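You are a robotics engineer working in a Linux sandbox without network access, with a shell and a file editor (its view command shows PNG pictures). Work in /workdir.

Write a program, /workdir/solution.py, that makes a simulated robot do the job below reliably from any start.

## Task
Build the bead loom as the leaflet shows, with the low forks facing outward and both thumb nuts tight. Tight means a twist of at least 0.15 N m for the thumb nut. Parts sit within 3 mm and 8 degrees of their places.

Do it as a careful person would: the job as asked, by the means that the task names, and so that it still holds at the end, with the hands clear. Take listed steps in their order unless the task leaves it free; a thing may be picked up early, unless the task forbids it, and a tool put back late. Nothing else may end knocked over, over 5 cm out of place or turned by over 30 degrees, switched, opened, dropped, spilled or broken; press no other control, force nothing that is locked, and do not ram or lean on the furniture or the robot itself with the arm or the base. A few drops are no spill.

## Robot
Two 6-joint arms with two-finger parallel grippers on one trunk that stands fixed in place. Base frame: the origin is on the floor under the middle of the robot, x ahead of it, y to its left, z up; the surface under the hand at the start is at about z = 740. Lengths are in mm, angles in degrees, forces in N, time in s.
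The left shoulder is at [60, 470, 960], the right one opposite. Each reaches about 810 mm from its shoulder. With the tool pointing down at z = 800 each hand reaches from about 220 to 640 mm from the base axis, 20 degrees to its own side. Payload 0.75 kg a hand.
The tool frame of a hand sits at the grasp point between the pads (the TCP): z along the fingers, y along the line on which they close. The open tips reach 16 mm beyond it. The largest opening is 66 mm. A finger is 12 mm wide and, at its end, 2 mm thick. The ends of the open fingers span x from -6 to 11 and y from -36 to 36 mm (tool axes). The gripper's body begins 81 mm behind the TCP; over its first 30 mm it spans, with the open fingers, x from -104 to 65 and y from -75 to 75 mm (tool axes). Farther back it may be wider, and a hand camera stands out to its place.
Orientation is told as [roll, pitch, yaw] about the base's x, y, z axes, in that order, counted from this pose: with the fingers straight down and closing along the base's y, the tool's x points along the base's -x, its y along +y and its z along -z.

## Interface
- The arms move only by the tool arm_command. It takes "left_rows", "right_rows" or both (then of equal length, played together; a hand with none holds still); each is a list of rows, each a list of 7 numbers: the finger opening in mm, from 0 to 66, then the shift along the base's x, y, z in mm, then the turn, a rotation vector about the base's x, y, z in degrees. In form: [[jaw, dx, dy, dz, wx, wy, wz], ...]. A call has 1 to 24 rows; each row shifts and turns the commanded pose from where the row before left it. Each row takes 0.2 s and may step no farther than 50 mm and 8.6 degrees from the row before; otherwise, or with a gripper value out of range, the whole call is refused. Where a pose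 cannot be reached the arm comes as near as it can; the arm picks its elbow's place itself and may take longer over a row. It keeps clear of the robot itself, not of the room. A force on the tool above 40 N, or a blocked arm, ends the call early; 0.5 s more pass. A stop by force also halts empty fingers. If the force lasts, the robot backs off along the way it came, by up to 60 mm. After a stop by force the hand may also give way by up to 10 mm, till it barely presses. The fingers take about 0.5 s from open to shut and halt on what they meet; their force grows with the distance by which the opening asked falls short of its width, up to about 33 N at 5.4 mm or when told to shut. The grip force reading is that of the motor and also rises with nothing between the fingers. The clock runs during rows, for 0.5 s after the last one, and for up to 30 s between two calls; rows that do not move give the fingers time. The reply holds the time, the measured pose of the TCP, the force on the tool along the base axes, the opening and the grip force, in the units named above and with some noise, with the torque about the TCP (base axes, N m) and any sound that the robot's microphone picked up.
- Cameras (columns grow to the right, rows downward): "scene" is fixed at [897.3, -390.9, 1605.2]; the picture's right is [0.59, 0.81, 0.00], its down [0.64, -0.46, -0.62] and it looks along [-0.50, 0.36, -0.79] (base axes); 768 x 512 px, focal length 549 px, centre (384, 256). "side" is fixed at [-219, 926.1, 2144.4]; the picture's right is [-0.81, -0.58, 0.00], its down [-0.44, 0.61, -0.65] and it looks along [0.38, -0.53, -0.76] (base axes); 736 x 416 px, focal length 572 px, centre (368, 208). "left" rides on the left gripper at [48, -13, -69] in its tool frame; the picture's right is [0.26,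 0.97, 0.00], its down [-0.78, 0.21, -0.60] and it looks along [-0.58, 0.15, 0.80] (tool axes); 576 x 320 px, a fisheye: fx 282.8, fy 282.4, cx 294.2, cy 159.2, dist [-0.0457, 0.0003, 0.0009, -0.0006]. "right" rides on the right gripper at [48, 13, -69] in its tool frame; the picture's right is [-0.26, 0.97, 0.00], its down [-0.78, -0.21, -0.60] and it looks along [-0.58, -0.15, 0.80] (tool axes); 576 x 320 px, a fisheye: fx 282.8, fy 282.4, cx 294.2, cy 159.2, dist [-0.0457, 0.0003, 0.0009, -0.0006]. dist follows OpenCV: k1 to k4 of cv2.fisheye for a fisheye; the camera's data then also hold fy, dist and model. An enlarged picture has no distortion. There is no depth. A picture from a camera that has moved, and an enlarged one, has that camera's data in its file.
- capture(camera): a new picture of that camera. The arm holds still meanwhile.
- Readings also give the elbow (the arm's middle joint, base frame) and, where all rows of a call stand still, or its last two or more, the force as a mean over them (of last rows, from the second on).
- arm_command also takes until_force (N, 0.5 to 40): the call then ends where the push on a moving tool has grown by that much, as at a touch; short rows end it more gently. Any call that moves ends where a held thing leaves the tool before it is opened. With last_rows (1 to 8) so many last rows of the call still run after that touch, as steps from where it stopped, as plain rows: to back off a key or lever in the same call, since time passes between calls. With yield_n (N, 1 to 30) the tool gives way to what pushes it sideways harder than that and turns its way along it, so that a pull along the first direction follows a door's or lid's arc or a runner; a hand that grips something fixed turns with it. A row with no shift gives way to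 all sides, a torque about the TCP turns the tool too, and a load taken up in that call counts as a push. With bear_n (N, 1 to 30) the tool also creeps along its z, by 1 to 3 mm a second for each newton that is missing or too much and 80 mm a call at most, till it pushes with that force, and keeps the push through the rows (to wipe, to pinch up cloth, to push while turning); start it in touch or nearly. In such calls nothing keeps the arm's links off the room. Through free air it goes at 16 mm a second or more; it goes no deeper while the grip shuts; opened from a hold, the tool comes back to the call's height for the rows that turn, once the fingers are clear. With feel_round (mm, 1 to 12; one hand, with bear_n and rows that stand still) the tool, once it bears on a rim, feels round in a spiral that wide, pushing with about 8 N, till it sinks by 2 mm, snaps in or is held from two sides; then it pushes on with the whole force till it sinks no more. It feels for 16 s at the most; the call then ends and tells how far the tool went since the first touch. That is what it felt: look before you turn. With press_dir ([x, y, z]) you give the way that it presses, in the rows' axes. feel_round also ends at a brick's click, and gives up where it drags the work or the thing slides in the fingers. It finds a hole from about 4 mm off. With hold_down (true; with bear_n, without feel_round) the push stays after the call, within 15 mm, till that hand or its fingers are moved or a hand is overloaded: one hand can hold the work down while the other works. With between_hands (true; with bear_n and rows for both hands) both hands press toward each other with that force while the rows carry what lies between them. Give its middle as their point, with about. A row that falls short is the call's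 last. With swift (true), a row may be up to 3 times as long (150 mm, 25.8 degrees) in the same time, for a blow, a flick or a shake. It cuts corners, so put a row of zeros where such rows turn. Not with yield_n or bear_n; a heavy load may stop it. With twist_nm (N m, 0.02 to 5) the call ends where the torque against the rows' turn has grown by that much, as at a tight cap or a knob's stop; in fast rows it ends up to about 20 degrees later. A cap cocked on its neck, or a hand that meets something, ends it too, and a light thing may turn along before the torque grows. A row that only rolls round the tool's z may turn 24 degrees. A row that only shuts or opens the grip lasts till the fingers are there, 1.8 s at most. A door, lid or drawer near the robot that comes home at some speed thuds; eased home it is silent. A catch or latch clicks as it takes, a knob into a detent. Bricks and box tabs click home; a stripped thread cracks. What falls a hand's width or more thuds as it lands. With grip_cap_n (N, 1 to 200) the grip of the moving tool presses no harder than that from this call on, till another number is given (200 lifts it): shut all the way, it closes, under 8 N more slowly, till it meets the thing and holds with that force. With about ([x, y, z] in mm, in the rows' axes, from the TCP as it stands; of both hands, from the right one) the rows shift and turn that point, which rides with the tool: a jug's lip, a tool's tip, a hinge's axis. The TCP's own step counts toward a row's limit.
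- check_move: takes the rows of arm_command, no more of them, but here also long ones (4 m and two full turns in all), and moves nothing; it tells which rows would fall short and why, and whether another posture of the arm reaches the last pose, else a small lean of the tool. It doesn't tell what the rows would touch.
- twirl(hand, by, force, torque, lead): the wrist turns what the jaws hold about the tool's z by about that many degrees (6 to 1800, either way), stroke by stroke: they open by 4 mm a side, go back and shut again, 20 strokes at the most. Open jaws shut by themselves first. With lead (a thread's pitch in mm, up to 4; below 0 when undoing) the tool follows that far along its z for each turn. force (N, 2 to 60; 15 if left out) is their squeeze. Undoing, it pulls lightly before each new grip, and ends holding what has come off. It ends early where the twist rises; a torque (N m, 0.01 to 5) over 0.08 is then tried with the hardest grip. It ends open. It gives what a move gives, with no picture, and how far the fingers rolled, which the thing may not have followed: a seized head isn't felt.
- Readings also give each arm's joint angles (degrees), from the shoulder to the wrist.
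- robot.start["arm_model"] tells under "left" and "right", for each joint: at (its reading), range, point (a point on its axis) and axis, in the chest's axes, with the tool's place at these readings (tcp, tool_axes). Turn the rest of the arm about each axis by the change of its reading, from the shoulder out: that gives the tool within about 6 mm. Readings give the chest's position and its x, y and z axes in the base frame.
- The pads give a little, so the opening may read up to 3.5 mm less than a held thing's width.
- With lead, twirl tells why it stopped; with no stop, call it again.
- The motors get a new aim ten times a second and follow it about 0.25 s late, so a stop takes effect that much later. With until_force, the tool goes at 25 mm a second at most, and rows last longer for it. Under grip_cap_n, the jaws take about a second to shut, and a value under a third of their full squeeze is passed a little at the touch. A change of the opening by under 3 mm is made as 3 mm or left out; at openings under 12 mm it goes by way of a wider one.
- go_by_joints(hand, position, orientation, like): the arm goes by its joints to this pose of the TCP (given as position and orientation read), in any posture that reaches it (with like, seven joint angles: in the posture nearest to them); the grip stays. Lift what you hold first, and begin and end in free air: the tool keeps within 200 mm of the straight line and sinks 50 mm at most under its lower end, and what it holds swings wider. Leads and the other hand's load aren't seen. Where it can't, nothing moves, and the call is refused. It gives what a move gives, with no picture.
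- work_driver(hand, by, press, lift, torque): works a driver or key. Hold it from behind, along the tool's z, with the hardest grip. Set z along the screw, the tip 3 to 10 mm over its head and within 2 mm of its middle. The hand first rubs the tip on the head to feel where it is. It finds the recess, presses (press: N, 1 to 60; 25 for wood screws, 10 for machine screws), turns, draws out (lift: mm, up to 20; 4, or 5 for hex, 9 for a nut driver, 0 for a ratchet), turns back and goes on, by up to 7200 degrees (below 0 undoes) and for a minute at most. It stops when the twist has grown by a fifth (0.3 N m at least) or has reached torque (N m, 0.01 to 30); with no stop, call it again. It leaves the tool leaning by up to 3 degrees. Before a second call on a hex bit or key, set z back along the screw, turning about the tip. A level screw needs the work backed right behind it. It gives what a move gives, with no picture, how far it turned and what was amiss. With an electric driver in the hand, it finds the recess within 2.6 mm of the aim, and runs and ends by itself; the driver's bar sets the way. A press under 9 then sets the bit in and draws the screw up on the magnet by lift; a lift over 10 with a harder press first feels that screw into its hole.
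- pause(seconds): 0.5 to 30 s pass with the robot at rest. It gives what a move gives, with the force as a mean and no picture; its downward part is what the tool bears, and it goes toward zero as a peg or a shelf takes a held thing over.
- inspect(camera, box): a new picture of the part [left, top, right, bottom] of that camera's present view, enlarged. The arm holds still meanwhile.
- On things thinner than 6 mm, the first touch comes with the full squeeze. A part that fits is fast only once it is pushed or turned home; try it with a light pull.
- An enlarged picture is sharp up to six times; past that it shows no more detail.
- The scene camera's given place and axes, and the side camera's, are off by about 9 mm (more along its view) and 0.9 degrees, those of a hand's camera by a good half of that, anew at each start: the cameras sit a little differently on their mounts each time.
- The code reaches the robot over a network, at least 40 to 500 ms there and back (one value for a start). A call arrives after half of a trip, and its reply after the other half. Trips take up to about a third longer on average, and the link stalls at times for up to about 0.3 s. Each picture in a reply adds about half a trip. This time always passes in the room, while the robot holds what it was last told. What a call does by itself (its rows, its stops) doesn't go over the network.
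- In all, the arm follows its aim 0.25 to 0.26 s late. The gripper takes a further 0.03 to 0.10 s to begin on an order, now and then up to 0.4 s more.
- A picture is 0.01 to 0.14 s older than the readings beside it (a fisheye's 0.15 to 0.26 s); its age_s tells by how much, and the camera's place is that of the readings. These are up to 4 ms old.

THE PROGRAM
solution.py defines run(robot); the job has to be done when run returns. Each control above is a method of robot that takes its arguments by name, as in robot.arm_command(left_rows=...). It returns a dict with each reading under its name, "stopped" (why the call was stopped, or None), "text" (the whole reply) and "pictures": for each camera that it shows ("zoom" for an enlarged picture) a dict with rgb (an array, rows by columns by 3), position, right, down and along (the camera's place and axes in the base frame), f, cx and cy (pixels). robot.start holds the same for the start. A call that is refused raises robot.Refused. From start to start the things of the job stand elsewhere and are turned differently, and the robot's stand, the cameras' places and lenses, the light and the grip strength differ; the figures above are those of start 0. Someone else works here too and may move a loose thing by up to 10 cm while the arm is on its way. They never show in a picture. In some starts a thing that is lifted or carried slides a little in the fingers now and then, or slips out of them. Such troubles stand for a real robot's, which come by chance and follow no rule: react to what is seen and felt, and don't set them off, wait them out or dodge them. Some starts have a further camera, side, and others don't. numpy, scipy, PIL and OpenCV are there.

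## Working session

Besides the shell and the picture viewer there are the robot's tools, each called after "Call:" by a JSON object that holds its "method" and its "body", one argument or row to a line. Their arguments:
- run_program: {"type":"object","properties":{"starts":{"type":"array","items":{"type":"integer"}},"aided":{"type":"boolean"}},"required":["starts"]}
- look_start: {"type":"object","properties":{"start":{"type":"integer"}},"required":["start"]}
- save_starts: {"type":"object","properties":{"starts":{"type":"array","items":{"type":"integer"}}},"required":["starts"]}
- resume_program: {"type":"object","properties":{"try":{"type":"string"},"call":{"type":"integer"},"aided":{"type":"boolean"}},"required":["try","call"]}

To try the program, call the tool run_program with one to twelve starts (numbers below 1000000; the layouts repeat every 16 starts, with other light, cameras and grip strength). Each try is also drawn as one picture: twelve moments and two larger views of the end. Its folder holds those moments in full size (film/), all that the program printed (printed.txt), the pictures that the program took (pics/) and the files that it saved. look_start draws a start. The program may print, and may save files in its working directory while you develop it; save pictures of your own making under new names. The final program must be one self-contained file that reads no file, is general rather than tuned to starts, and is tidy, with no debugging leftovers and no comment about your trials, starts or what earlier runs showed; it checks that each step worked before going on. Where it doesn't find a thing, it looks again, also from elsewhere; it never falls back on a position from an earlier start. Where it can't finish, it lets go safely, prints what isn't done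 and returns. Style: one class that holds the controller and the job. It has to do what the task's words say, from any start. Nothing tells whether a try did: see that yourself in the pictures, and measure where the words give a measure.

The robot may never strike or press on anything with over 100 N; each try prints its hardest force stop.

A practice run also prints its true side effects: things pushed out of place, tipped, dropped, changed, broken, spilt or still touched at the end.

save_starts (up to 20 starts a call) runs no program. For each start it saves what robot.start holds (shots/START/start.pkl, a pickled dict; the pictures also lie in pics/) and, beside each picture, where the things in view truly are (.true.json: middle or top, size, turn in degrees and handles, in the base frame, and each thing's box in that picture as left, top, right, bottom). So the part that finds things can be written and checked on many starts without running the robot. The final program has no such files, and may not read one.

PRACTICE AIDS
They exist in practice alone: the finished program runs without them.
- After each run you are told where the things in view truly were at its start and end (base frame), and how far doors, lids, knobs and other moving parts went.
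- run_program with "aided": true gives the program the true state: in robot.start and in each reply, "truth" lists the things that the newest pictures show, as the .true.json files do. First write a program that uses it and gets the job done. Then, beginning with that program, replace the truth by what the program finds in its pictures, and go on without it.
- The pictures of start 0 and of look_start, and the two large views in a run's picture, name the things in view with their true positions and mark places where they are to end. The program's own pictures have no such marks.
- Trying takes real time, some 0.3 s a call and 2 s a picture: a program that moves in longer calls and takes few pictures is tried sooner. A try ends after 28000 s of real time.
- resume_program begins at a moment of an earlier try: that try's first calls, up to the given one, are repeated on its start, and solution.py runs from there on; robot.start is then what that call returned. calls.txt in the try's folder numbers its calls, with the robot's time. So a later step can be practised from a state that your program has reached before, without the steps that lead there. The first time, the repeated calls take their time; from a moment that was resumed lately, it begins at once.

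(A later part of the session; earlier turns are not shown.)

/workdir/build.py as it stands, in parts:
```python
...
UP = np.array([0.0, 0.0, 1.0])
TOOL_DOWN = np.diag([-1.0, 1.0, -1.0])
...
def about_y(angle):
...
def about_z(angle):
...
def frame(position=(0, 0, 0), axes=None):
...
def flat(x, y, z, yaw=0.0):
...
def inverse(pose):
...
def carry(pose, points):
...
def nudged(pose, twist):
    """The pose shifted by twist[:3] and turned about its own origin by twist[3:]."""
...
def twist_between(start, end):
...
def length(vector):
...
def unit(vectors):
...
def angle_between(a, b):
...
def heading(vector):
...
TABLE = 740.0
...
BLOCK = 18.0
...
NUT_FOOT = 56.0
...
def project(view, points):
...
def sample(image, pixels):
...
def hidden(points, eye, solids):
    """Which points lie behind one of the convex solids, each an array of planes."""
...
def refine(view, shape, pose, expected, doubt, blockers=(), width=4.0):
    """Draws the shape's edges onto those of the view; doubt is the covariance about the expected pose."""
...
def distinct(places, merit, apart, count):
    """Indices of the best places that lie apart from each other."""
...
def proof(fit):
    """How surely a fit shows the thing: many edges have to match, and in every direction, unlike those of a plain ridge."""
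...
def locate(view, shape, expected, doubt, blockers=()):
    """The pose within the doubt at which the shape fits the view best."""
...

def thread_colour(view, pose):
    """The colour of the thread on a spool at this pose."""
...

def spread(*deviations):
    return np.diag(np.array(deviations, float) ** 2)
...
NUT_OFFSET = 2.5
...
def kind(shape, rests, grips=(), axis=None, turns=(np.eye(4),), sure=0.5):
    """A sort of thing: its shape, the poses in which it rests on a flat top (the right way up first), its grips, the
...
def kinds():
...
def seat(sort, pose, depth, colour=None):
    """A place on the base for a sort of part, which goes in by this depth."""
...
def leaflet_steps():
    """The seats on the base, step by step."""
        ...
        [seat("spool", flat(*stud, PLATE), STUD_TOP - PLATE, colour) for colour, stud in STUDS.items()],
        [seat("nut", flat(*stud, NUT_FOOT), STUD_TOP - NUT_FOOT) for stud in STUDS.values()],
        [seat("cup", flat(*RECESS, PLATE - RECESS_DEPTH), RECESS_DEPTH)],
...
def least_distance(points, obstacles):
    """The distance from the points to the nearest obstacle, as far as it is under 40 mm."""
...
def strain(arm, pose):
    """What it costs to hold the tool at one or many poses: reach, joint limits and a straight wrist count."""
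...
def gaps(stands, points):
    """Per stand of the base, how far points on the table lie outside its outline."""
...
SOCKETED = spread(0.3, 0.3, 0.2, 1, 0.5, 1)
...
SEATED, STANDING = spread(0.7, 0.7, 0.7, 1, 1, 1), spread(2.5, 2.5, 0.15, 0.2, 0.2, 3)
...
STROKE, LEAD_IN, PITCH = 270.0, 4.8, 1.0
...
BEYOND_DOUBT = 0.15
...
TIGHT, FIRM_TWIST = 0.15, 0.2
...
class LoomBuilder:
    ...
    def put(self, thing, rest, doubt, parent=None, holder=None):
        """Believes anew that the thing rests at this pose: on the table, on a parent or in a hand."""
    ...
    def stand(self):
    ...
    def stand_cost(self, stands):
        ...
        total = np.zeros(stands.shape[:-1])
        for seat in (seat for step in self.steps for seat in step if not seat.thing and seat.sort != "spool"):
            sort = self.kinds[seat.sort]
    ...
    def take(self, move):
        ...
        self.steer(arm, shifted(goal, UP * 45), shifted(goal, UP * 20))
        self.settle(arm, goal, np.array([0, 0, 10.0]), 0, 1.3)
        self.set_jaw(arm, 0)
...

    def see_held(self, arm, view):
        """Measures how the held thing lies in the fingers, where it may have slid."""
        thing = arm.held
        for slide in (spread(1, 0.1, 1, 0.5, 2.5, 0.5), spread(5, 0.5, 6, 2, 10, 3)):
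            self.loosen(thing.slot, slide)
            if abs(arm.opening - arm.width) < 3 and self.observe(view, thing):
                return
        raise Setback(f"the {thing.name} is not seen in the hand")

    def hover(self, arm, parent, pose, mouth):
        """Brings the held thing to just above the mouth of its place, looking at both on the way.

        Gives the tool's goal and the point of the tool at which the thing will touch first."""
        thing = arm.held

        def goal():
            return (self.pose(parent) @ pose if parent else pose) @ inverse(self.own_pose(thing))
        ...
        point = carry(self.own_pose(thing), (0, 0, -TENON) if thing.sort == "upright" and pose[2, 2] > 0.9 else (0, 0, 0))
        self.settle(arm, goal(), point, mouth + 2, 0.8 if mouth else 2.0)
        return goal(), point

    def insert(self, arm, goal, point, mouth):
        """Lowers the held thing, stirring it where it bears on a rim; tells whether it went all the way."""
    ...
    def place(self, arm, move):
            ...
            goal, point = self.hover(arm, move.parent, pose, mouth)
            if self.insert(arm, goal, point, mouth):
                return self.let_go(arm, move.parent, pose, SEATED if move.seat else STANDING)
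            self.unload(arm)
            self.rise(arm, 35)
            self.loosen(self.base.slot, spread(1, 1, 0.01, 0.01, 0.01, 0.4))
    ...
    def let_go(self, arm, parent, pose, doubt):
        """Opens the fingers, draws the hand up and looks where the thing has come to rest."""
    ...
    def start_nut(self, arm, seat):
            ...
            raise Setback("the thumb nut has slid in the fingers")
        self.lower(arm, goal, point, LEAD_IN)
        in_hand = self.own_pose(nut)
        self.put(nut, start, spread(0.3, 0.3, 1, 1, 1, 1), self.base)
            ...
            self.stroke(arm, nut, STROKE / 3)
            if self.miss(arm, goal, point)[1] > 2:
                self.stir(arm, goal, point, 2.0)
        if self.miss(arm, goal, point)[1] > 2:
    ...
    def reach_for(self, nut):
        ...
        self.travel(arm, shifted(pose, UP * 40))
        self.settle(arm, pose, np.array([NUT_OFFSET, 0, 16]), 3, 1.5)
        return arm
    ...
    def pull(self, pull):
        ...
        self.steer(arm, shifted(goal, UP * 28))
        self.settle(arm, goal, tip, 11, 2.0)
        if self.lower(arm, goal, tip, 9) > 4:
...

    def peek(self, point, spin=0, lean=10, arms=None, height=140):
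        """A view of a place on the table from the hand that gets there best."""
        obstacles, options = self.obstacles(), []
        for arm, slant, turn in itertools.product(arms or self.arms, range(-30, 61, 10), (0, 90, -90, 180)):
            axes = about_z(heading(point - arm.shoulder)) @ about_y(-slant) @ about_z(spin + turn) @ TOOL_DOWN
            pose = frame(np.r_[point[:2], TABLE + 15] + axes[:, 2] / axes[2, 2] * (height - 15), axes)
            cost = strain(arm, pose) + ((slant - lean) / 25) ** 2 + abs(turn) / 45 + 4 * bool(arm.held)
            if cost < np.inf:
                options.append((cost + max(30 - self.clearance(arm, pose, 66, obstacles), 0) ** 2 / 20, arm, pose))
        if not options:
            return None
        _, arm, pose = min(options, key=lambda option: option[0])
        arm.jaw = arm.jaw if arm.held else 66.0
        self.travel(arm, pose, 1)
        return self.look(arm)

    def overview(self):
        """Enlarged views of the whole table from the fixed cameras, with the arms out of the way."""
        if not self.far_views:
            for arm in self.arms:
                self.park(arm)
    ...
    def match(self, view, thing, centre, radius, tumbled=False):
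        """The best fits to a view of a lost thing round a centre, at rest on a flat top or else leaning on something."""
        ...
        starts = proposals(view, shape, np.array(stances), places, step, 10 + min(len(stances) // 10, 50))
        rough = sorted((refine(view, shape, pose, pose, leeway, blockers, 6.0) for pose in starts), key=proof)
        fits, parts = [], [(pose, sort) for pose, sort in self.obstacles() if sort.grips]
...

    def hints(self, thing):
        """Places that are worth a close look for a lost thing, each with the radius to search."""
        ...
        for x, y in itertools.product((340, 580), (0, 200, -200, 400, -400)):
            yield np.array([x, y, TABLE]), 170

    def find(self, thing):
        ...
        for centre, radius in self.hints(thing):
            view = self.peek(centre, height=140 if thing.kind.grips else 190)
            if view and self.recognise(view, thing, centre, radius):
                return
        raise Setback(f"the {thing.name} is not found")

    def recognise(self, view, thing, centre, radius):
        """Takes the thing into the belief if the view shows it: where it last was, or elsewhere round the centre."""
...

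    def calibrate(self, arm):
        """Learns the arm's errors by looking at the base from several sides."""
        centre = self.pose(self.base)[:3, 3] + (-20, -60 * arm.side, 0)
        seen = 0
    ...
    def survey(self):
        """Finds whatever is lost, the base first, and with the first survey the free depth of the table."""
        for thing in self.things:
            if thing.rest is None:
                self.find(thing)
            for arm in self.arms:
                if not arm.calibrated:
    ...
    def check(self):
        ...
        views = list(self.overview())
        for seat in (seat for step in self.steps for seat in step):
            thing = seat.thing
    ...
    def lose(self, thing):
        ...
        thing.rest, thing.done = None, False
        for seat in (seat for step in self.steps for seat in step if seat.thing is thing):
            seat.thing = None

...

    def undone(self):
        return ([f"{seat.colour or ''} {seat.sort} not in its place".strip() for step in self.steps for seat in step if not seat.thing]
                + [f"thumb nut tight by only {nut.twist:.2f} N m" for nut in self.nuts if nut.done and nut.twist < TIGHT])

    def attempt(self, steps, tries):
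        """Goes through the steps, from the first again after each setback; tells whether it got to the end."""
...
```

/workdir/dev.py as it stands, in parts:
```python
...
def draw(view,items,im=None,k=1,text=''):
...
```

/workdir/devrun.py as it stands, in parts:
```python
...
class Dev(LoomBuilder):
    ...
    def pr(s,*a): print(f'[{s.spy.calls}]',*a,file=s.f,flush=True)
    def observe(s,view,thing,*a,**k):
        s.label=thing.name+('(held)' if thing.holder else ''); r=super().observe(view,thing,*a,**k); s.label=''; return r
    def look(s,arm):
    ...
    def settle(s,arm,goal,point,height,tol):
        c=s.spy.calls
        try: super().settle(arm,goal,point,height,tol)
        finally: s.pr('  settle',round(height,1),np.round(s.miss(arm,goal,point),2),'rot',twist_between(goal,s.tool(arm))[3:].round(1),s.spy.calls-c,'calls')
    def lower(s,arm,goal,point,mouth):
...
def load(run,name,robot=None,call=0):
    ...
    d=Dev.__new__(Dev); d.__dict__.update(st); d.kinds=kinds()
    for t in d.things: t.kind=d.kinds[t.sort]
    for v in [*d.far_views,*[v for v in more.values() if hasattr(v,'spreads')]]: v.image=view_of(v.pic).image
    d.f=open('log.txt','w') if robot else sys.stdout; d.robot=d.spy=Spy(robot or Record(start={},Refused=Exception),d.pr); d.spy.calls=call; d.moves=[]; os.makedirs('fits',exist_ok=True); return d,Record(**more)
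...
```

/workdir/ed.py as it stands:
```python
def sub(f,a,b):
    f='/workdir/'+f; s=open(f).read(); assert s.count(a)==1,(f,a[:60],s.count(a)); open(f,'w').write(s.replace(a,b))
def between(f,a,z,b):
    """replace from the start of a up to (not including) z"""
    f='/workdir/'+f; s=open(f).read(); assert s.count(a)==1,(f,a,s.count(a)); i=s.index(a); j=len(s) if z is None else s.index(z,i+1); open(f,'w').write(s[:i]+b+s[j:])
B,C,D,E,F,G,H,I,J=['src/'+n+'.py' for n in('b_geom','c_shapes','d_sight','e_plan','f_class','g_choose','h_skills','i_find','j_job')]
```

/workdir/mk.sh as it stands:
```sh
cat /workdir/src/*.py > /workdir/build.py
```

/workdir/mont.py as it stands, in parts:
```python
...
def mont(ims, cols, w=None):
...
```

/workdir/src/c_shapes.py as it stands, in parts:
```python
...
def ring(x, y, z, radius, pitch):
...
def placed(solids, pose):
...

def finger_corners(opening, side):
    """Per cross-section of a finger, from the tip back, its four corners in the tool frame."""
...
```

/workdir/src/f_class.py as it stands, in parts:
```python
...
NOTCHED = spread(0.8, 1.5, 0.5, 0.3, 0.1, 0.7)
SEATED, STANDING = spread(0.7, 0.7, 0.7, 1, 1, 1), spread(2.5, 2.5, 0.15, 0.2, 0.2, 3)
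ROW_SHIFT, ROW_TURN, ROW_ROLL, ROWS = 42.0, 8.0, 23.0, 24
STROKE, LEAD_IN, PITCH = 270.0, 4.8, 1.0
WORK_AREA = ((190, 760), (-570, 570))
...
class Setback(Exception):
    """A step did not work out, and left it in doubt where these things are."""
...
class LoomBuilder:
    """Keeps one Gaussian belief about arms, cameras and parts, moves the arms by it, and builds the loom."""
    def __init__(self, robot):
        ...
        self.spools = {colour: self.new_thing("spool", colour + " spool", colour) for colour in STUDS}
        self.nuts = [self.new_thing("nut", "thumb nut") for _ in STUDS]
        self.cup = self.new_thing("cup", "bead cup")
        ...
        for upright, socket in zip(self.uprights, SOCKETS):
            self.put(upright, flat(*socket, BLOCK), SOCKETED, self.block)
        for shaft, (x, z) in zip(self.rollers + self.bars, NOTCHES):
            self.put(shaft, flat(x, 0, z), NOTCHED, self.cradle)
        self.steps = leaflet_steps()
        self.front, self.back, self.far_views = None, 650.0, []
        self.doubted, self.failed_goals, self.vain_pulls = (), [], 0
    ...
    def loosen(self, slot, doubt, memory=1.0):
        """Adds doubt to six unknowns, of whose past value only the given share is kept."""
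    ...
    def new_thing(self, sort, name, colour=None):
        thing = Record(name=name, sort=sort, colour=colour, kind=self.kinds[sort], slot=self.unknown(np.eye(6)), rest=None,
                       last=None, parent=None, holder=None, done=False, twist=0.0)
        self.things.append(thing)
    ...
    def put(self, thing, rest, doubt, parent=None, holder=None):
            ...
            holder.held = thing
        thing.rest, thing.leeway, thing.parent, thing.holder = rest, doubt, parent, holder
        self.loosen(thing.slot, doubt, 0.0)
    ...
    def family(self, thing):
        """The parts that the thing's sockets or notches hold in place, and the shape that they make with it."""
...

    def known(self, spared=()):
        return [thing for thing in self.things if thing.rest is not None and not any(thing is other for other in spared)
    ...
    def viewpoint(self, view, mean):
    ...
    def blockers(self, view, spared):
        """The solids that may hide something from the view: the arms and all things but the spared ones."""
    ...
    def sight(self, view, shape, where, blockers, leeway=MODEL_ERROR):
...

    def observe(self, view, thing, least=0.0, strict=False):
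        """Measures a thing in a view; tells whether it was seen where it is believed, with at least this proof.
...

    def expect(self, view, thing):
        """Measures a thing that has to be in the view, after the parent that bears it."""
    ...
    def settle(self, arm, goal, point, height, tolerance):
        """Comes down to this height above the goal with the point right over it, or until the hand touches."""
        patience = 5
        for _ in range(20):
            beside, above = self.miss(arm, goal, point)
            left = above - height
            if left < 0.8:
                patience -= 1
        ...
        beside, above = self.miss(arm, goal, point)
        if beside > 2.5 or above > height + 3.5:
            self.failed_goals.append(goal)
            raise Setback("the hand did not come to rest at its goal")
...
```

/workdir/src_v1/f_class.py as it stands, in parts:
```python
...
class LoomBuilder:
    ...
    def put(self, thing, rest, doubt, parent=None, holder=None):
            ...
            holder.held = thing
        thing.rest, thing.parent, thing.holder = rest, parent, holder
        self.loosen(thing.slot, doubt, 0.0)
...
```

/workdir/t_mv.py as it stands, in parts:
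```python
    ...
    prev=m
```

```bash
cd /workdir; python3 - <<'E'
from ed import *
between(D,"def thread_colour(view, pose):","def spread(",'''def likeliest(fits):
    """Of the fits at the place of the surest one, that which accounts for the most edges."""
    surest = max(fits, key=proof)
    return max((fit for fit in fits if length(fit.middle - surest.middle) < 8), key=lambda fit: fit.count * (proof(fit) - 0.3))


def has_colour(view, pose, colour):
    """Whether the thread of a spool, or a nut, at this pose has the colour. Only a hand's view is sharp enough for brass."""
    if colour == "brass":
        points = list(itertools.product((-5, 0, 5), (-5, 0, 5), (4, 10)))
    else:
        facing = unit(carry(inverse(pose), view.pose[:3, 3]) * (1, 1, 0))
        points = [about_z(angle) @ facing * 16 + UP * height for angle in (-30, 0, 30) for height in (10, 16, 22)]
    red, green, blue = np.median(sample(view.image, project(view, carry(pose, points))), 0)
    return {None: True, "teal": green - red > 0.1, "red": red - green > 0.4, "brass": green - blue > 0.4 or not view.arm}[colour]


''')
sub(E,'''STUD_TOP - NUT_FOOT) for stud''','''STUD_TOP - NUT_FOOT, "brass") for stud''')
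sub(F,'''self.new_thing("nut", "thumb nut")''','''self.new_thing("nut", "thumb nut", "brass")''')
sub(F,'''            self.put(upright, flat(*socket, BLOCK), SOCKETED, self.block)
''','''            self.put(upright, flat(*socket, BLOCK), SOCKETED, self.block)
''')
sub(F,'''        self.steps = leaflet_steps()
''','''        for thing in self.things:
            thing.homes = [(thing.parent, thing.rest)] if thing.parent else []
        self.steps = leaflet_steps()
''')
sub(F,"thing.rest, thing.leeway, thing.parent, thing.holder = rest, doubt, parent, holder","thing.rest, thing.parent, thing.holder = rest, parent, holder")
between(I,"        rough = sorted((refine(","    def hints(",'''        rough = [refine(view, shape, pose, pose, leeway, blockers, 6.0) for pose in starts]
        axes = [0, 2] if thing.kind.axis is None else [thing.kind.axis]
        marks = np.array([np.r_[carry(fit.pose, shape.middle), fit.pose[:3, axes].ravel() * shape.radius] for fit in rough])
        fits, parts = [], [(pose, sort) for pose, sort in self.obstacles() if sort.grips]
        for guess in (rough[index] for index in distinct(marks, [proof(fit) for fit in rough], step, 4)):
            fit = self.sight(view, shape, lambda mean: guess.pose, blockers, leeway)
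            fit.leeway, fit.middle = leeway, carry(fit.pose, shape.middle)
            fit.rest = fit.pose if tumbled else nudged(guess.start, twist_between(guess.start, fit.pose) * (1, 1, 0, 0, 0, 1))
            if least_distance(fit.middle[None], parts) > 0 and has_colour(view, fit.pose, thing.colour):
                fits.append(fit)
        return fits

''')
between(I,"    def recognise(","    def calibrate(",'''    def homes(self, thing):
        """Where a lost thing most likely is, as parent, pose and doubt: a part in its rack or a free seat, else where it was."""
        if not thing.kind.grips:
            return [(None, thing.last, STANDING)]
        seats = [(self.base, seat.pose) for seat in self.seats() if seat.sort == thing.sort]
        twins = [self.pose(other)[:3, 3] for other in self.known() if other.sort == thing.sort]
        return [(parent, pose, ASKEW) for parent, pose in thing.homes + seats
                if all(length(twin - carry(self.pose(parent), pose[:3, 3])) > 15 for twin in twins)]

    def recognise(self, view, thing, centre, radius):
        """Takes the thing into the belief if the view shows it round the centre: at home, at rest on a top, or leaning."""
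        for other in self.known():
            if not other.kind.grips and length(self.pose(other)[:3, 3] - centre) < 260:
                self.observe(view, other, other.kind.sure, strict=True)
        least, again = thing.kind.sure + BEYOND_DOUBT, thing.last is not None
        for parent, pose, doubt in self.homes(thing) if again else []:
            self.put(thing, pose, doubt, parent)
            if (length((self.pose(thing)[:3, 3] - centre)[:2]) < radius and self.observe(view, thing, least)
                    and has_colour(view, self.pose(thing), thing.colour) and self.seen_again(thing)):
                return True
        for tumbled in (False, True) if thing.kind.grips and again else (False,):
            thing.rest = None
            fits = [fit for fit in self.match(view, thing, centre, radius, tumbled) if proof(fit) > least]
            if fits:
                fit = likeliest(fits)
                parent = self.base if thing.kind.grips and gaps(self.stand(), fit.middle[None])[0] < 0 else None
                self.put(thing, inverse(self.pose(parent)) @ fit.rest if parent else fit.rest, fit.leeway * 4, parent)
                if self.observe(view, thing) and (not again or self.seen_again(thing)):
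                    return True
        thing.rest = None
        return False

    def seen_again(self, thing):
        """Tells whether a view from another side bears out where the thing is believed."""
        views = (self.peek(carry(self.pose(thing), thing.kind.shape.middle), spin, 20) for spin in (150, 60, -75))
        return any(not view or self.observe(view, thing, thing.kind.sure + BEYOND_DOUBT / 2) for view in views)

''')
sub(F,"SEATED, STANDING = spread(0.7, 0.7, 0.7, 1, 1, 1), spread(2.5, 2.5, 0.15, 0.2, 0.2, 3)\n","SEATED, STANDING = spread(0.7, 0.7, 0.7, 1, 1, 1), spread(2.5, 2.5, 0.15, 0.2, 0.2, 3)\nASKEW = spread(2, 2, 3.5, 3, 3, 3)\n")
sub(F,"    def known(self, spared=()):",'''    def seats(self):
        return [seat for step in self.steps for seat in step]

    def known(self, spared=()):''')
sub(G,'''(seat for step in self.steps for seat in step if not seat.thing and seat.sort != "spool")''','''(seat for seat in self.seats() if not seat.thing and seat.sort != "spool")''')
sub(J,"for seat in (seat for step in self.steps for seat in step):","for seat in self.seats():")
sub(J,'''        for seat in (seat for step in self.steps for seat in step if seat.thing is thing):
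            seat.thing = None''','''        for seat in self.seats():
            if seat.thing is thing:
                seat.thing = None''')
between(J,"    def undone(self):","    def attempt(",'''    def undone(self):
        missing = [f"one {thing.name} is not in its place" for thing in self.things if thing.kind.grips and not thing.done]
        return missing + ["one thumb nut is not tight" for nut in self.nuts if nut.done and nut.twist < TIGHT]

''')
sub(H,'''        if self.miss(arm, goal, point)[1] > 2:
            self.put(nut, in_hand''','''        beside, above = self.miss(arm, goal, point)
        if beside > 4 or above > 2:
            self.put(nut, in_hand''')
E
sh mk.sh; for s in 29 39 34; do echo == $s; grep -n -B7 "REPORT Setback: the \(hand\|arm\)" runs/045_start$s/log.txt | cut -c1-150; done
```

```text
== 29
308-[664]   settle 0 [ 1.24 -0.86] rot [-0.3 -0.2  0.4] 6 calls
309-[668] DROP upright [558. 259. 817.] u 0.27
310-[673]   fit145 pic81 base score 0.81 proof 0.80 n 98 sur 1.1 [ 0.3  0.7 -0.5  0.1 -0.1 -0. ]
311-[673]   fit146 pic81 upright(held) score 0.46 proof 0.37 n 90 sur 4.0 [ 1.5 -2.4 -0.7 -2.5  2.3 -0.3]
312-[675]   fit147 pic82 base score 0.87 proof 0.66 n 76 sur 1.3 [-0.1  0.4 -0.4 -0.  -0.   0. ]
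313-[675]   fit148 pic82 upright(held) score 0.48 proof 0.42 n 91 sur 2.7 [-0.2 -2.1 -0.8 -1.7  0.4 -0.2]
314-[678]   settle 16.0 [ 8.93 38.18] rot [-0.8 -2.3 -0.2] 2 calls
315:[678] REPORT Setback: the hand did not come to rest at its goal.
--
393-[861]   fit185 pic101 upright score 0.82 proof 0.82 n 90 sur 0.9 [-0.   0.1  0.3 -0.  -0.1  0. ]
394-[866]   settle 0 [1.23 0.71] rot [ 0.5 -0.1  0.2] 4 calls
395-[872]   fit186 pic102 base score 0.79 proof 0.79 n 208 sur 2.9 [-0.3 -1.4  0.2  0.1  0.1 -0.3]
396-[872]   fit187 pic102 upright(held) score 0.63 proof 0.54 n 93 sur 3.2 [-0.2 -1.1 -3.6  2.7  1.8  0. ]
397-[874]   fit188 pic103 base score 0.80 proof 0.80 n 190 sur 1.2 [ 0.2 -0.1 -0.   0.1 -0.  -0.1]
398-[874]   fit189 pic103 upright(held) score 0.62 proof 0.55 n 88 sur 0.4 [ 0.1  0.2 -0.1  0.2 -0.  -0.2]
399-[880]   settle 16.0 [ 1.87 21.94] rot [-0.2 -1.1 -0.2] 5 calls
400:[880] REPORT Setback: the hand did not come to rest at its goal.
== 39
457-[1085]   STIR 4.0 [0.9  1.78]
458-[1091]   fit229 pic128 base score 0.65 proof 0.65 n 318 sur 1.7 [ 0.1  0.2 -0.2  0.2  0.1  0. ]
459-[1091]   fit230 pic128 spring bar score 0.64 proof 0.64 n 126 sur 2.7 [ 1.4  0.3  1.2 -0.1  0.8  0.3]
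460-[1091]   sits spring bar True [-0.1  1.3  1.1] tilt 0.8
461-[1091] MOVE spring bar [473. -18. 765.] right lean 10 w 12 cost 2.8 to seat [109.  30.  86.]
462-[1094]   fit231 pic129 spring bar score 0.43 proof 0.42 n 121 sur 1.1 [ 0.2 -0.4 -0.7  4.6 -0.8  0.1]
463-[1103]   settle 0 [2.05 3.96] rot [-0.3 -0.7 -0.1] 8 calls
464:[1103] REPORT Setback: the hand did not come to rest at its goal.
== 34
224-[427]   fit101 pic57 base score 0.88 proof 0.88 n 212 sur 1.1 [ 0.9  0.5  0.1  0.1 -0.   0.2]
225-[427]   fit102 pic57 thumb nut score 0.72 proof 0.72 n 64 sur 0.9 [-0.2  0.1 -0.3 -0.   0.   0. ]
226-[427] MOVE thumb nut [615. 295. 740.] left lean -9 w 24 cost 3.8 to base [70. 75. 20.]
227-[432]   fit103 pic58 thumb nut score 0.84 proof 0.84 n 65 sur 0.6 [-0.3  0.   0.5  0.  -0.1 -0. ]
228-[437]   settle 0 [ 0.36 -0.19] rot [0.2 0.5 0.1] 4 calls
229-[440] REPORT Setback: the thumb nut has left the fingers.
230-[441]   !! arm_command stopped in row 1 (left hand): the held thing left the tool; the commanded pose is now the measured one ['stopped in row 1 (
231:[442] REPORT Setback: the arm was stopped.
```

```bash
cd /workdir; sed -n 229,245p runs/045_start34/log.txt | cut -c1-250; python3 t_mv.py 45s34 433 443 | cut -c1-170; python3 - <<'E'
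from t_crop import *
cv2.imwrite('v/crop.png',mont([crop(45,29,185,150,2),crop(45,29,187,150,2),crop(45,29,189,150,2),crop(45,39,231,150,2),crop(45,34,103,150,2),crop(45,29,146,150,2)],3,500))
E
```

```text
[440] REPORT Setback: the thumb nut has left the fingers.
[441]   !! arm_command stopped in row 1 (left hand): the held thing left the tool; the commanded pose is now the measured one ['stopped in row 1 (left hand): the held thing left the tool; the commanded pose is now the measured one']
[442] REPORT Setback: the arm was stopped.
[450]   fit104 pic59 parts block score 0.85 proof 0.85 n 238 sur 0.9 [-0.   0.  -0.   0.1 -0.  -0.1]
[450]   fit105 pic59 thumb nut score 0.35 proof 0.35 n 59 sur 4.9 [-15.9   6.9  -0.3  -0.   -0.    0.4]
[450]   match thumb nut pic59 close 1s 0.84@617,300,9/-0/t0 0.68@619,300,5/-180/t180 0.37@618,300,12/-180/t90 0.23@558,232,12/13/t90
[450]   fit106 pic59 thumb nut score 0.84 proof 0.84 n 46 sur 0.2 [-0.  -0.   0.1 -0.  -0.  -0. ]
[453]   fit107 pic60 thumb nut score 0.94 proof 0.80 n 34 sur 0.7 [-0.6  0.2 -0.2  0.   0.1 -0. ]
[453] RECOG thumb nut True [615. 295. 793.] 130
[453] MOVE thumb nut [617. 300. 740.] left lean -9 w 24 cost 3.8 to base [70. 75. 20.]
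[456]   fit108 pic61 thumb nut score 0.88 proof 0.88 n 56 sur 0.5 [  0.1   0.1   0.3   0.   -0.  -10.5]
[463]   settle 0 [ 0.55 -1.19] rot [0.7 0.2 0.6] 6 calls
[469]   fit109 pic62 base score 0.92 proof 0.92 n 144 sur 0.4 [ 0.4 -0.2  0.1 -0.   0.   0.2]
[469]   fit110 pic62 thumb nut(held) score 0.86 proof 0.84 n 66 sur 2.2 [-0.3  0.3 -2.8  0.8 -0.3 -0. ]
[471]   fit111 pic63 base score 0.91 proof 0.91 n 140 sur 0.7 [-0.1  0.1  0.  -0.   0.  -0.1]
[471]   fit112 pic63 thumb nut(held) score 0.88 proof 0.88 n 63 sur 0.4 [ 0.3 -0.2 -0.3 -0.1 -0.2 -0. ]
[476]   settle 2.0 [0.76 2.29] rot [-0.2 -0.1  0.2] 4 calls
433 [614.8 294.7 782.5] lag [ 0.38 -0.66  0.38 -0.4  -0.87  0.35] [1.2, 0.0, 2.7] 39.5
434 [616.  294.3 769.1] lag [ 0.18 -0.68 -0.23 -0.25 -0.85  0.42] [-10.8, 3.3, 2.8] 39.5
435 [616.6 293.9 764.3] lag [ 0.19 -0.71 -0.23 -0.41 -0.43  0.63] [-8.4, 2.1, 2.6] 39.5
436 [614.9 294.6 760.4] lag [ 0.17 -1.04  0.21 -0.38 -1.06  0.41] [-11.9, 3.8, 2.4] 39.5
437 [615.2 294.5 758.7] lag [ 0.17 -1.26  0.53 -0.46 -1.27  0.37] [-8.5, 3.4, 2.6] 39.5
438 [616.  294.8 758.7] lag [ 0.19 -1.27  0.53 -0.34 -1.07  0.43] [-9.2, 3.1, 0.6] 22.4
439 [614.2 295.5 759. ] lag [ 0.18 -2.94  0.44 -0.26 -1.04  0.36] [4.7, -1.0, -5.1] 22.4
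440 [615.8 294.4 803.5] lag [ 0.2  -2.93  0.28 -0.45 -0.98  0.18] [1.0, -0.6, -4.1] 9.5
442 [615.1 295.3 801.1] lag [ 0.06 -2.14 -0.12 -0.39 -0.14  0.23] [12.2, -4.8, -3.1] 0.0
443 [614.3 296.3 798.2] lag [ 0.12 -2.24  0.09 -0.41 -0.45  0.3 ] [12.9, -4.8, -2.2] 0.0
```

View /workdir/v/crop.png

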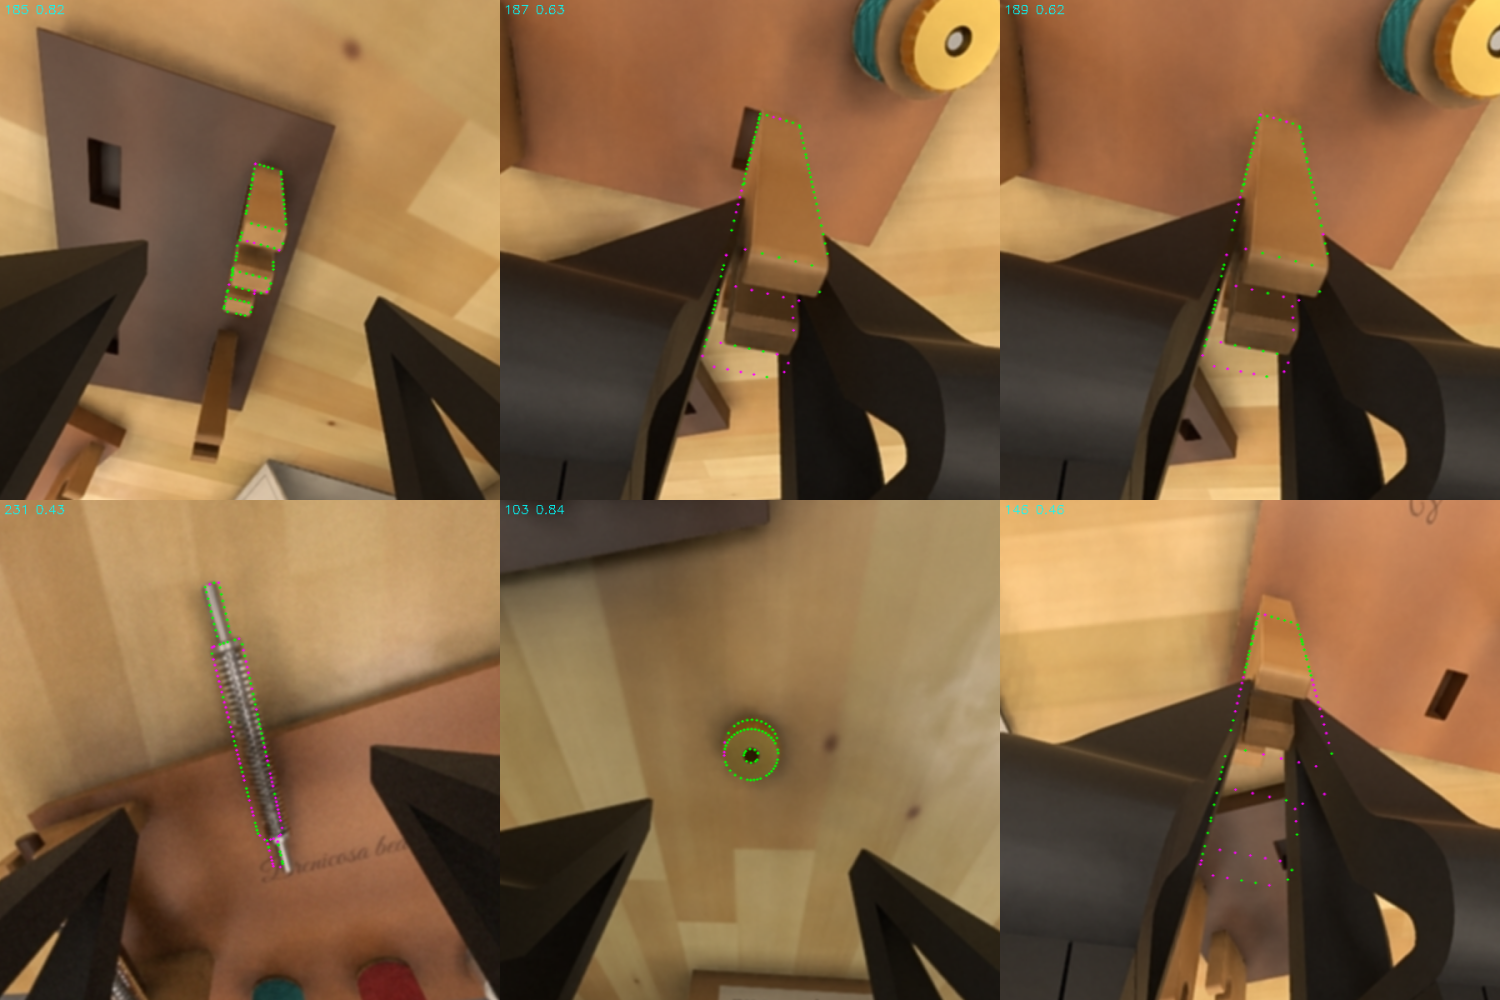

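```bash
cd /workdir; cat > t_held.py <<'E'
from t_crop import *
from devrun import load
import re,collections
st=collections.defaultdict(list); W=[spread(5,.5,6,2,10,3),spread(8,.5,12,2,14,3)]
for run,s in [tuple(map(int,a.split('s'))) for a in sys.argv[1:]]:
    ck=sorted(glob.glob(f'runs/{run:03d}_start{s}/ck_*.pkl'))[0].split('/')[-1][:-4]; d,_=load(f'{run}s{s}',ck); first=0
    for l in open(f'runs/{run:03d}_start{s}/log.txt'):
        if 'MOVE' in l: arm=d.arms[' right ' in l]; first=1
        m=re.search(r'fit(\d+) pic\d+ (.*)\(held\) score (\S+)',l)
        if not m or not first: continue
        first=0; k=int(m[1]); F,v=FV(run,s,k); R=(v.pose@inverse(arm.lens))[:3,:3]; R6=np.kron(np.eye(2),R); out=[]
        for w in W:
            t=time.time(); f=locate(v,F['shape'],F['expected'],F['doubt']+R6@w@R6.T,F['bl']); out.append((f.score,R6.T@twist_between(F['fit'],f.pose),f.count))
        st[m[2]].append([F['score']]+[o[0]-F['score'] for o in out])
        if any(length(o[1][:3])>1.5 for o in out): print(run,s,k,m[2],'%.2f'%F['score'],*['| %.2f n%d %s'%(o[0],o[2],o[1].round().astype(int)) for o in out],flush=True)
for k,a in st.items(): a=np.array(a); print(k,len(a),'score',np.percentile(a[:,0],[0,10,50]).round(2),'gain',np.percentile(a[:,1],[50,90]).round(2),np.percentile(a[:,2],[50,90]).round(2))
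E
(python3 t_held.py 45s29 45s34 43s28 43s30 42s22 > v/h1.txt &  python3 t_held.py 45s32 45s39 43s31 43s20 43s26 > v/h2.txt; wait); cut -c1-150 v/h1.txt v/h2.txt
```

```text
45 29 146 upright 0.46 | 0.51 n76 [-2  1 15  0 -1 -2] | 0.52 n98 [ 0  1 25  2  3 -3]
45 29 187 upright 0.63 | 0.72 n121 [ 0  1 10  2  5  0] | 0.72 n120 [ 0  1 10  2  5  0]
43 28 53 red spool 0.75 | 0.74 n93 [-2  0 -1  0 -4  0] | 0.75 n90 [-2  0 -1  0 -3  0]
43 28 195 spring bar 0.56 | 0.56 n121 [0 0 2 0 1 0] | 0.56 n124 [0 0 2 0 1 0]
43 28 203 spring bar 0.50 | 0.51 n91 [-2  0  7  0 -9 -4] | 0.49 n101 [0 0 0 0 0 0]
43 30 168 upright 0.70 | 0.70 n138 [ 3  0 -1  0  3  0] | 0.70 n139 [ 3  0 -1  0  3  0]
43 30 208 spring bar 0.59 | 0.60 n140 [ 0  0 -1  0  0  1] | 0.61 n139 [ 0  0 -2  0  1  1]
teal spool 9 score [0.72 0.72 0.76] gain [-0.  0.] [-0.  0.]
red spool 5 score [0.74 0.74 0.79] gain [-0.  0.] [-0.    0.01]
thumb nut 16 score [0.72 0.73 0.78] gain [0.   0.01] [0.   0.01]
bead cup 5 score [0.72 0.75 0.81] gain [0. 0.] [0. 0.]
upright 29 score [0.46 0.68 0.74] gain [0.   0.02] [0.   0.01]
warp roller 11 score [0.64 0.67 0.75] gain [0. 0.] [0. 0.]
spring bar 11 score [0.5  0.52 0.59] gain [0.   0.01] [-0.    0.02]
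45 32 118 thumb nut 0.77 | 0.76 n70 [0 0 0 0 0 0] | 0.81 n63 [ 11  -1  24  -3 -12  -1]
45 32 158 bead cup 0.50 | 0.51 n123 [1 0 1 0 3 0] | 0.51 n123 [1 0 1 0 4 0]
45 39 234 spring bar 0.55 | 0.61 n111 [-2  1 -3  0  4  1] | 0.48 n108 [-1  1  1  0  1  1]
43 31 85 thumb nut 0.80 | 0.80 n74 [0 0 0 0 0 0] | 0.83 n68 [ 15  -1  22  -3 -10  -1]
43 31 152 warp roller 0.67 | 0.64 n142 [ 2  0  1 -6 -2  2] | 0.64 n142 [ 2  0  1 -6 -2  2]
43 20 68 thumb nut 0.77 | 0.77 n77 [0 0 0 0 0 0] | 0.83 n70 [ 15  -1  25  -4 -14  -2]
43 20 138 upright 0.73 | 0.73 n103 [-2  0  0  0 -2  1] | 0.73 n103 [0 0 0 0 0 0]
43 26 180 warp roller 0.56 | 0.56 n144 [0 0 0 0 0 0] | 0.63 n136 [-1  1 -2  7  3 -3]
43 26 188 warp roller 0.71 | 0.71 n139 [ 2  0  0  0 -1  0] | 0.71 n146 [0 0 0 0 0 0]
teal spool 6 score [0.72 0.73 0.76] gain [0. 0.] [0. 0.]
red spool 7 score [0.74 0.75 0.76] gain [0.   0.01] [0.   0.01]
thumb nut 14 score [0.7  0.71 0.78] gain [0.   0.01] [0.   0.03]
bead cup 7 score [0.5  0.63 0.87] gain [0.   0.01] [0.   0.01]
upright 27 score [0.64 0.68 0.74] gain [-0.  0.] [0. 0.]
warp roller 12 score [0.56 0.6  0.71] gain [0.   0.01] [0.   0.01]
spring bar 12 score [0.53 0.55 0.59] gain [0.   0.01] [-0.    0.01]
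```

```bash
cd /workdir; python3 - <<'E'
from ed import *
between(F,"    def observe(self, view","    def expect(",'''    def measure(self, view, thing):
        parts, shape = self.family(thing)
        return self.sight(view, shape, lambda mean: self.pose(thing, mean), self.blockers(view, [thing, *parts]))

    def observe(self, view, thing, least=0.0, strict=False):
        """Learns a thing's pose from a view; tells whether it was seen where it is believed, with at least this proof.

        If strict, a thing that is in plain view but not there is a setback."""
        fit = self.measure(view, thing)
        if strict and fit.count > 100 and fit.score < 0.7 * thing.kind.sure:
            raise Setback(f"the {thing.name} has moved", thing)
        if fit.count < 20 or fit.score < thing.kind.sure or proof(fit) < least:
            return False
        self.learn(fit)
        return True

''')
between(H,"    def see_held(","    def hover(",'''    def see_held(self, arm, view):
        """Learns how the held thing lies in the fingers, where it may have slid a little or far."""
        thing, far = arm.held, max(arm.held.kind.shape.radius / 5, 6)
        self.loosen(thing.slot, spread(1, 0.1, 1, 0.5, 2.5, 0.5))
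        fit, doubt = self.measure(view, thing), self.doubt.copy()
        self.loosen(thing.slot, spread(0.8 * far, 0.5, far, 2, 10, 3))
        slid_far = self.measure(view, thing)
        if slid_far.score > fit.score + 0.04:
            fit = slid_far
        else:
            self.doubt = doubt
        if abs(arm.opening - arm.width) > 3 or fit.count < 20 or fit.score < thing.kind.sure:
            raise Setback(f"the {thing.name} is not seen in the hand")
        self.learn(fit)

''')
sub(H,'''"""Brings the held thing to just above the mouth of its place''','''"""Brings the held thing over the mouth of its place''')
sub(H,'''        self.settle(arm, goal(), point, mouth + 2, 0.8 if mouth else 2.0)
''','')
sub(H,'''            if self.insert(arm, goal, point, mouth):
                return self.let_go(arm, move.parent, pose, SEATED if move.seat else STANDING)
            self.unload(arm)
''','''            if self.settle(arm, goal, point, mouth + 2, 0.8 if mouth else 2.0):
                if self.insert(arm, goal, point, mouth):
                    return self.let_go(arm, move.parent, pose, SEATED if move.seat else STANDING)
                self.unload(arm)
''')
sub(H,'''        self.lower(arm, goal, point, LEAD_IN)
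''','''        self.arrive(arm, goal, point, LEAD_IN + 2, 0.8)
        self.lower(arm, goal, point, LEAD_IN)
''')
sub(H,"self.settle(arm, goal, np.array([0, 0, 10.0]), 0, 1.3)","self.arrive(arm, goal, np.array([0, 0, 10.0]), 0, 1.3)")
sub(H,"self.settle(arm, pose, np.array([NUT_OFFSET, 0, 16]), 3, 1.5)","self.arrive(arm, pose, np.array([NUT_OFFSET, 0, 16]), 3, 1.5)")
sub(H,"self.settle(arm, goal, tip, 11, 2.0)","self.arrive(arm, goal, tip, 11, 2.0)")
sub(F,'''"""Comes down to this height above the goal with the point right over it, or until the hand touches."""''','''"""Comes down, unless the hand touches, to this height with the point right over its goal; tells whether it did."""''')
sub(F,'''        if beside > 2.5 or above > height + 3.5:
            self.failed_goals''','''        return beside < 2.5 and above < height + 3.5

    def arrive(self, arm, goal, point, height, tolerance):
        if not self.settle(arm, goal, point, height, tolerance):
            self.failed_goals''')
s=open('devrun.py').read()
s=s.replace("""    def observe(s,view,thing,*a,**k):
        s.label=thing.name+('(held)' if thing.holder else ''); r=super().observe(view,thing,*a,**k)""","""    def measure(s,view,thing,*a,**k):
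        s.label=thing.name+('(held)' if thing.holder else ''); r=super().measure(view,thing,*a,**k)""").replace("try: super().settle(arm","try: return super().settle(arm")
s=s.replace("    for t in d.things: t.kind=d.kinds[t.sort]\n","    for t in d.things: t.kind=d.kinds[t.sort]; t.homes=getattr(t,'homes',[]); t.colour='brass' if t.sort=='nut' else t.colour\n    for q in d.seats(): q.colour='brass' if q.sort=='nut' else q.colour\n")
open('devrun.py','w').write(s)
E
sh mk.sh; cat > t_rec.py <<'E'
from devrun import *
for a in sys.argv[1:]:
    run,n=a.split(':'); d,m=load(run,'rec_'+n); d.seen_again=lambda t:True
    os.chdir('/tmp'); os.makedirs('fits',exist_ok=True); r=LoomBuilder.recognise(d,m.view,m.thing,m.centre,m.radius); os.chdir('/workdir')
    print('==',a,r,*( (d.pose(m.thing)[:3,3].round(),round(angle_between(d.pose(m.thing)[:3,2],UP))) if r else ()))
E
ls runs/045_start37 | grep rec_ | tr '\n' ' '; python3 t_rec.py 45s33:39 45s33:45 45s33:53 45s33:57 45s34:59 | grep -v " base \|cradle\|block" | cut -c1-160
```

```text
rec_102.pkl rec_105.pkl rec_106.pkl rec_108.pkl rec_109.pkl rec_111.pkl rec_113.pkl rec_115.pkl rec_117.pkl rec_118.pkl rec_119.pkl rec_123.pkl rec_125.pkl rec_127.pkl rec_129.pkl rec_131.pkl rec_133.pkl rec_135.pkl rec_137.pkl rec_14.pkl rec_15.pkl rec_16.pkl rec_17.pkl rec_18.pkl rec_19.pkl rec_20.pkl rec_22.pkl rec_38.pkl rec_48.pkl rec_57.pkl rec_60.pkl rec_61.pkl rec_63.pkl rec_64.pkl rec_65.pkl rec_66.pkl rec_69.pkl rec_7.pkl rec_72.pkl rec_73.pkl rec_74.pkl rec_95.pkl [0]   fit68 pic39 thumb nut score 0.38 proof 0.38 n 52 sur 3.5 [-6.2  1.8 -2.7 -0.  -3.8 -0. ]
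[0]   fit69 pic39 thumb nut score 0.45 proof 0.37 n 33 sur 3.0 [-4.2  1.5 -6.2 -2.8 -1.3  0. ]
[0]   match thumb nut pic39 close 1s 0.83@367,-96,27/2/t0 0.78@367,-96,27/-180/t180
[0]   fit70 pic39 thumb nut score 0.79 proof 0.79 n 84 sur 0.8 [-0.  -0.1  0.5  0.   0.1  3.1]
== 45s33:39 True [367. -96. 773.] 180
[0]   fit80 pic45 thumb nut score 0.30 proof 0.29 n 77 sur 3.2 [-4.4 -3.6 -2.7  0.8 -3.7  0.4]
[0]   fit81 pic45 thumb nut score 0.46 proof 0.44 n 54 sur 4.2 [-6.  -0.1  1.   1.5 -8.7 -0. ]
[0]   match thumb nut pic45 close 1s 0.44@468,-74,12/-20/t90 0.39@471,-70,6/180/t180 0.34@469,-71,12/-27/t90
[0]   match thumb nut pic45 close tumbled 1s
== 45s33:45 False
[0]   fit91 pic53 thumb nut score 0.39 proof 0.39 n 62 sur 3.2 [-4.9 -3.2 -0.3  1.1 -3.9 -0. ]
[0]   match thumb nut pic53 close 1s 0.41@468,-73,6/-179/t180 0.39@473,-69,6/-0/t0
[0]   match thumb nut pic53 close tumbled 1s
== 45s33:53 False
[0]   fit100 pic57 thumb nut score 0.31 proof 0.31 n 61 sur 3.2 [-5.5  3.3 -1.  -0.8 -0.9 -0. ]
[0]   fit101 pic57 thumb nut score 0.47 proof 0.47 n 51 sur 3.1 [-4.8  0.7 -3.  -4.3 -3.   0. ]
[0]   match thumb nut pic57 close 1s 0.42@454,-202,18/-18/t90
[0]   match thumb nut pic57 close tumbled 1s
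== 45s33:57 False
[0]   match thumb nut pic59 close 1s 0.84@617,300,7/-0/t0 0.53@619,300,7/180/t180 0.41@620,300,12/178/t90
[0]   fit105 pic59 thumb nut score 0.84 proof 0.84 n 45 sur 0.2 [ 0.   0.   0.1 -0.  -0.  -0. ]
== 45s34:59 True [617. 300. 740.] 0
```

```bash
cd /workdir; python3 - <<'E'
from ed import *
between(I,"    def peek(","    def overview(",'''    def peek(self, point, spin=0, lean=10, arms=None, height=140):
        """A view of a place on the table from the hand that gets there best and finds least in the way."""
        obstacles, options, marks = self.obstacles(), [], ring(*point - UP * 4, 10, 6)[:, :3]
        solids = [solid for pose, sort in obstacles if length(carry(pose, sort.shape.middle) - point) > 3
                  for solid in placed(sort.shape.solids, pose)]
        for arm, slant, turn in itertools.product(arms or self.arms, range(-30, 61, 10), (0, 90, -90, 180)):
            axes = about_z(heading(point - arm.shoulder)) @ about_y(-slant) @ about_z(spin + turn) @ TOOL_DOWN
            pose = frame(np.r_[point[:2], TABLE + 15] + axes[:, 2] / axes[2, 2] * (height - 15), axes)
            cost = strain(arm, pose) + ((slant - lean) / 25) ** 2 + abs(turn) / 45 + 4 * bool(arm.held)
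            if cost < np.inf:
                cost += max(30 - self.clearance(arm, pose, 66, obstacles), 0) ** 2 / 20
                options.append((cost + 8 * hidden(marks, carry(pose, camera_place(arm.side)), solids).mean(), arm, pose))
        if not options:
            return None
        _, arm, pose = min(options, key=lambda option: option[0])
        arm.jaw = arm.jaw if arm.held else 66.0
        self.travel(arm, pose, 1)
        return self.look(arm)

''')
sub(C,'''def finger_corners(''','''def camera_place(side):
    return np.array([48.0, 13 * side, -69])


def finger_corners(''')
sub(I,"view = self.peek(centre, height=140 if thing.kind.grips else 190)","view = self.peek(centre, 130 * thing.missed, height=140 if thing.kind.grips else 190)")
sub(I,'''        raise Setback(f"the {thing.name} is not found")''','''        thing.missed += 1
        raise Setback(f"the {thing.name} is not found")''')
sub(F,"last=None, parent=None, holder=None, done=False, twist=0.0)","last=None, parent=None, holder=None, done=False, missed=0, twist=0.0)")
sub(I,"            yield np.array([x, y, TABLE]), 170","            yield np.array([x, y, TABLE + 30]), 170")
sub(I,"centre = self.pose(self.base)[:3, 3] + (-20, -60 * arm.side, 0)","centre = self.pose(self.base)[:3, 3] + (-20, -60 * arm.side, 90)")
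s=open('devrun.py').read()
s=s.replace("t.homes=getattr(t,'homes',[]);","t.homes=getattr(t,'homes',[]); t.missed=getattr(t,'missed',0);")
open('devrun.py','w').write(s)
E
sh mk.sh; python3 - <<'E'
from devrun import *
d,m=load('45s33','rec_53'); d.travel=lambda arm,pose,r: print(arm.name,pose[:3,3].round(),'eye',carry(pose,camera_place(arm.side)).round(),'lean',round(angle_between(pose[:3,2],-UP))); d.look=lambda a:None
t=time.time(); d.peek(m.centre); print(time.time()-t, d.stand()); d.peek(m.centre+UP*100)
for sp in (150,60,-75): d.peek(m.centre,sp,20)
E
python3 t_rec.py 45s37:38 45s37:48 45s37:57 45s37:60 | grep -v " base \|cradle\|block" | cut -c1-160
```

```text
right [450. -89. 880.] eye [ 399. -121.  940.] lean 10
0.03351163864135742 [376.34 -24.2   72.98]
right [450. -89. 880.] eye [ 399. -121.  940.] lean 10
right [ 433. -106.  880.] eye [ 465. -124.  957.] lean 20
right [ 433. -106.  880.] eye [ 417. -170.  933.] lean 20
right [ 433. -106.  880.] eye [382. -86. 945.] lean 20
[0]   fit60 pic38 red spool score 0.22 proof 0.22 n 78 sur 2.8 [-4.5  1.2  0.8  3.7  2.6 -0. ]
[0]   match red spool pic38 close 1s 0.89@350,-76,38/1/t0
[0]   fit61 pic38 red spool score 0.90 proof 0.90 n 89 sur 0.7 [ 0.  -0.1 -0.1  0.1 -0.1 10.6]
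== 45s37:38 True [350. -76. 760.] 0
[0]   match thumb nut pic48 close 1s 0.68@342,-244,12/-167/t90 0.54@339,-245,11/16/t90 0.47@342,-245,6/0/t0 0.47@344,-244,7/-180/t180
[0]   fit77 pic48 thumb nut score 0.67 proof 0.67 n 52 sur 0.4 [-0.  -0.1  0.1 -0.   0.1  0.1]
== 45s37:48 True [ 349. -243.  752.] 90
[0]   match thumb nut pic57 close 1s 0.68@342,-244,12/-167/t90 0.51@340,-245,12/5/t90 0.46@341,-245,7/-0/t0 0.44@344,-243,6/-180/t180
[0]   fit90 pic57 thumb nut score 0.68 proof 0.68 n 47 sur 0.2 [-0.  -0.   0.1 -0.   0.1 -0. ]
== 45s37:57 True [ 349. -243.  752.] 90
[0]   match thumb nut pic60 close 1s 0.46@573,193,30/-111/t90
[0]   match thumb nut pic60 close tumbled 1s 0.41@635,206,34/8/t69
== 45s37:60 False
```

```bash
cd /workdir; python3 - <<'E'
from devrun import *
d,m=load('45s33','rec_53'); v=m.view; v.pose=d.viewpoint(v,d.mean)
im=draw(v,[(d.base.kind.shape,d.pose(d.base),[])],k=2)
marks=ring(*m.centre-UP*4,10,6)[:,:3]
for u in project(v,marks): cv2.circle(im,tuple((u*2).astype(int)),3,(255,0,0),-1)
print(hidden(marks,v.pose[:3,3],d.blockers(v,[])).mean(),v.pose[:3,3],m.centre)
cv2.imwrite('v/a.png',cv2.resize(im,None,fx=.7,fy=.7))
E
```

```text
0.4 [ 402.27 -124.76  942.74] [465.99 -73.97 751.61]
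```

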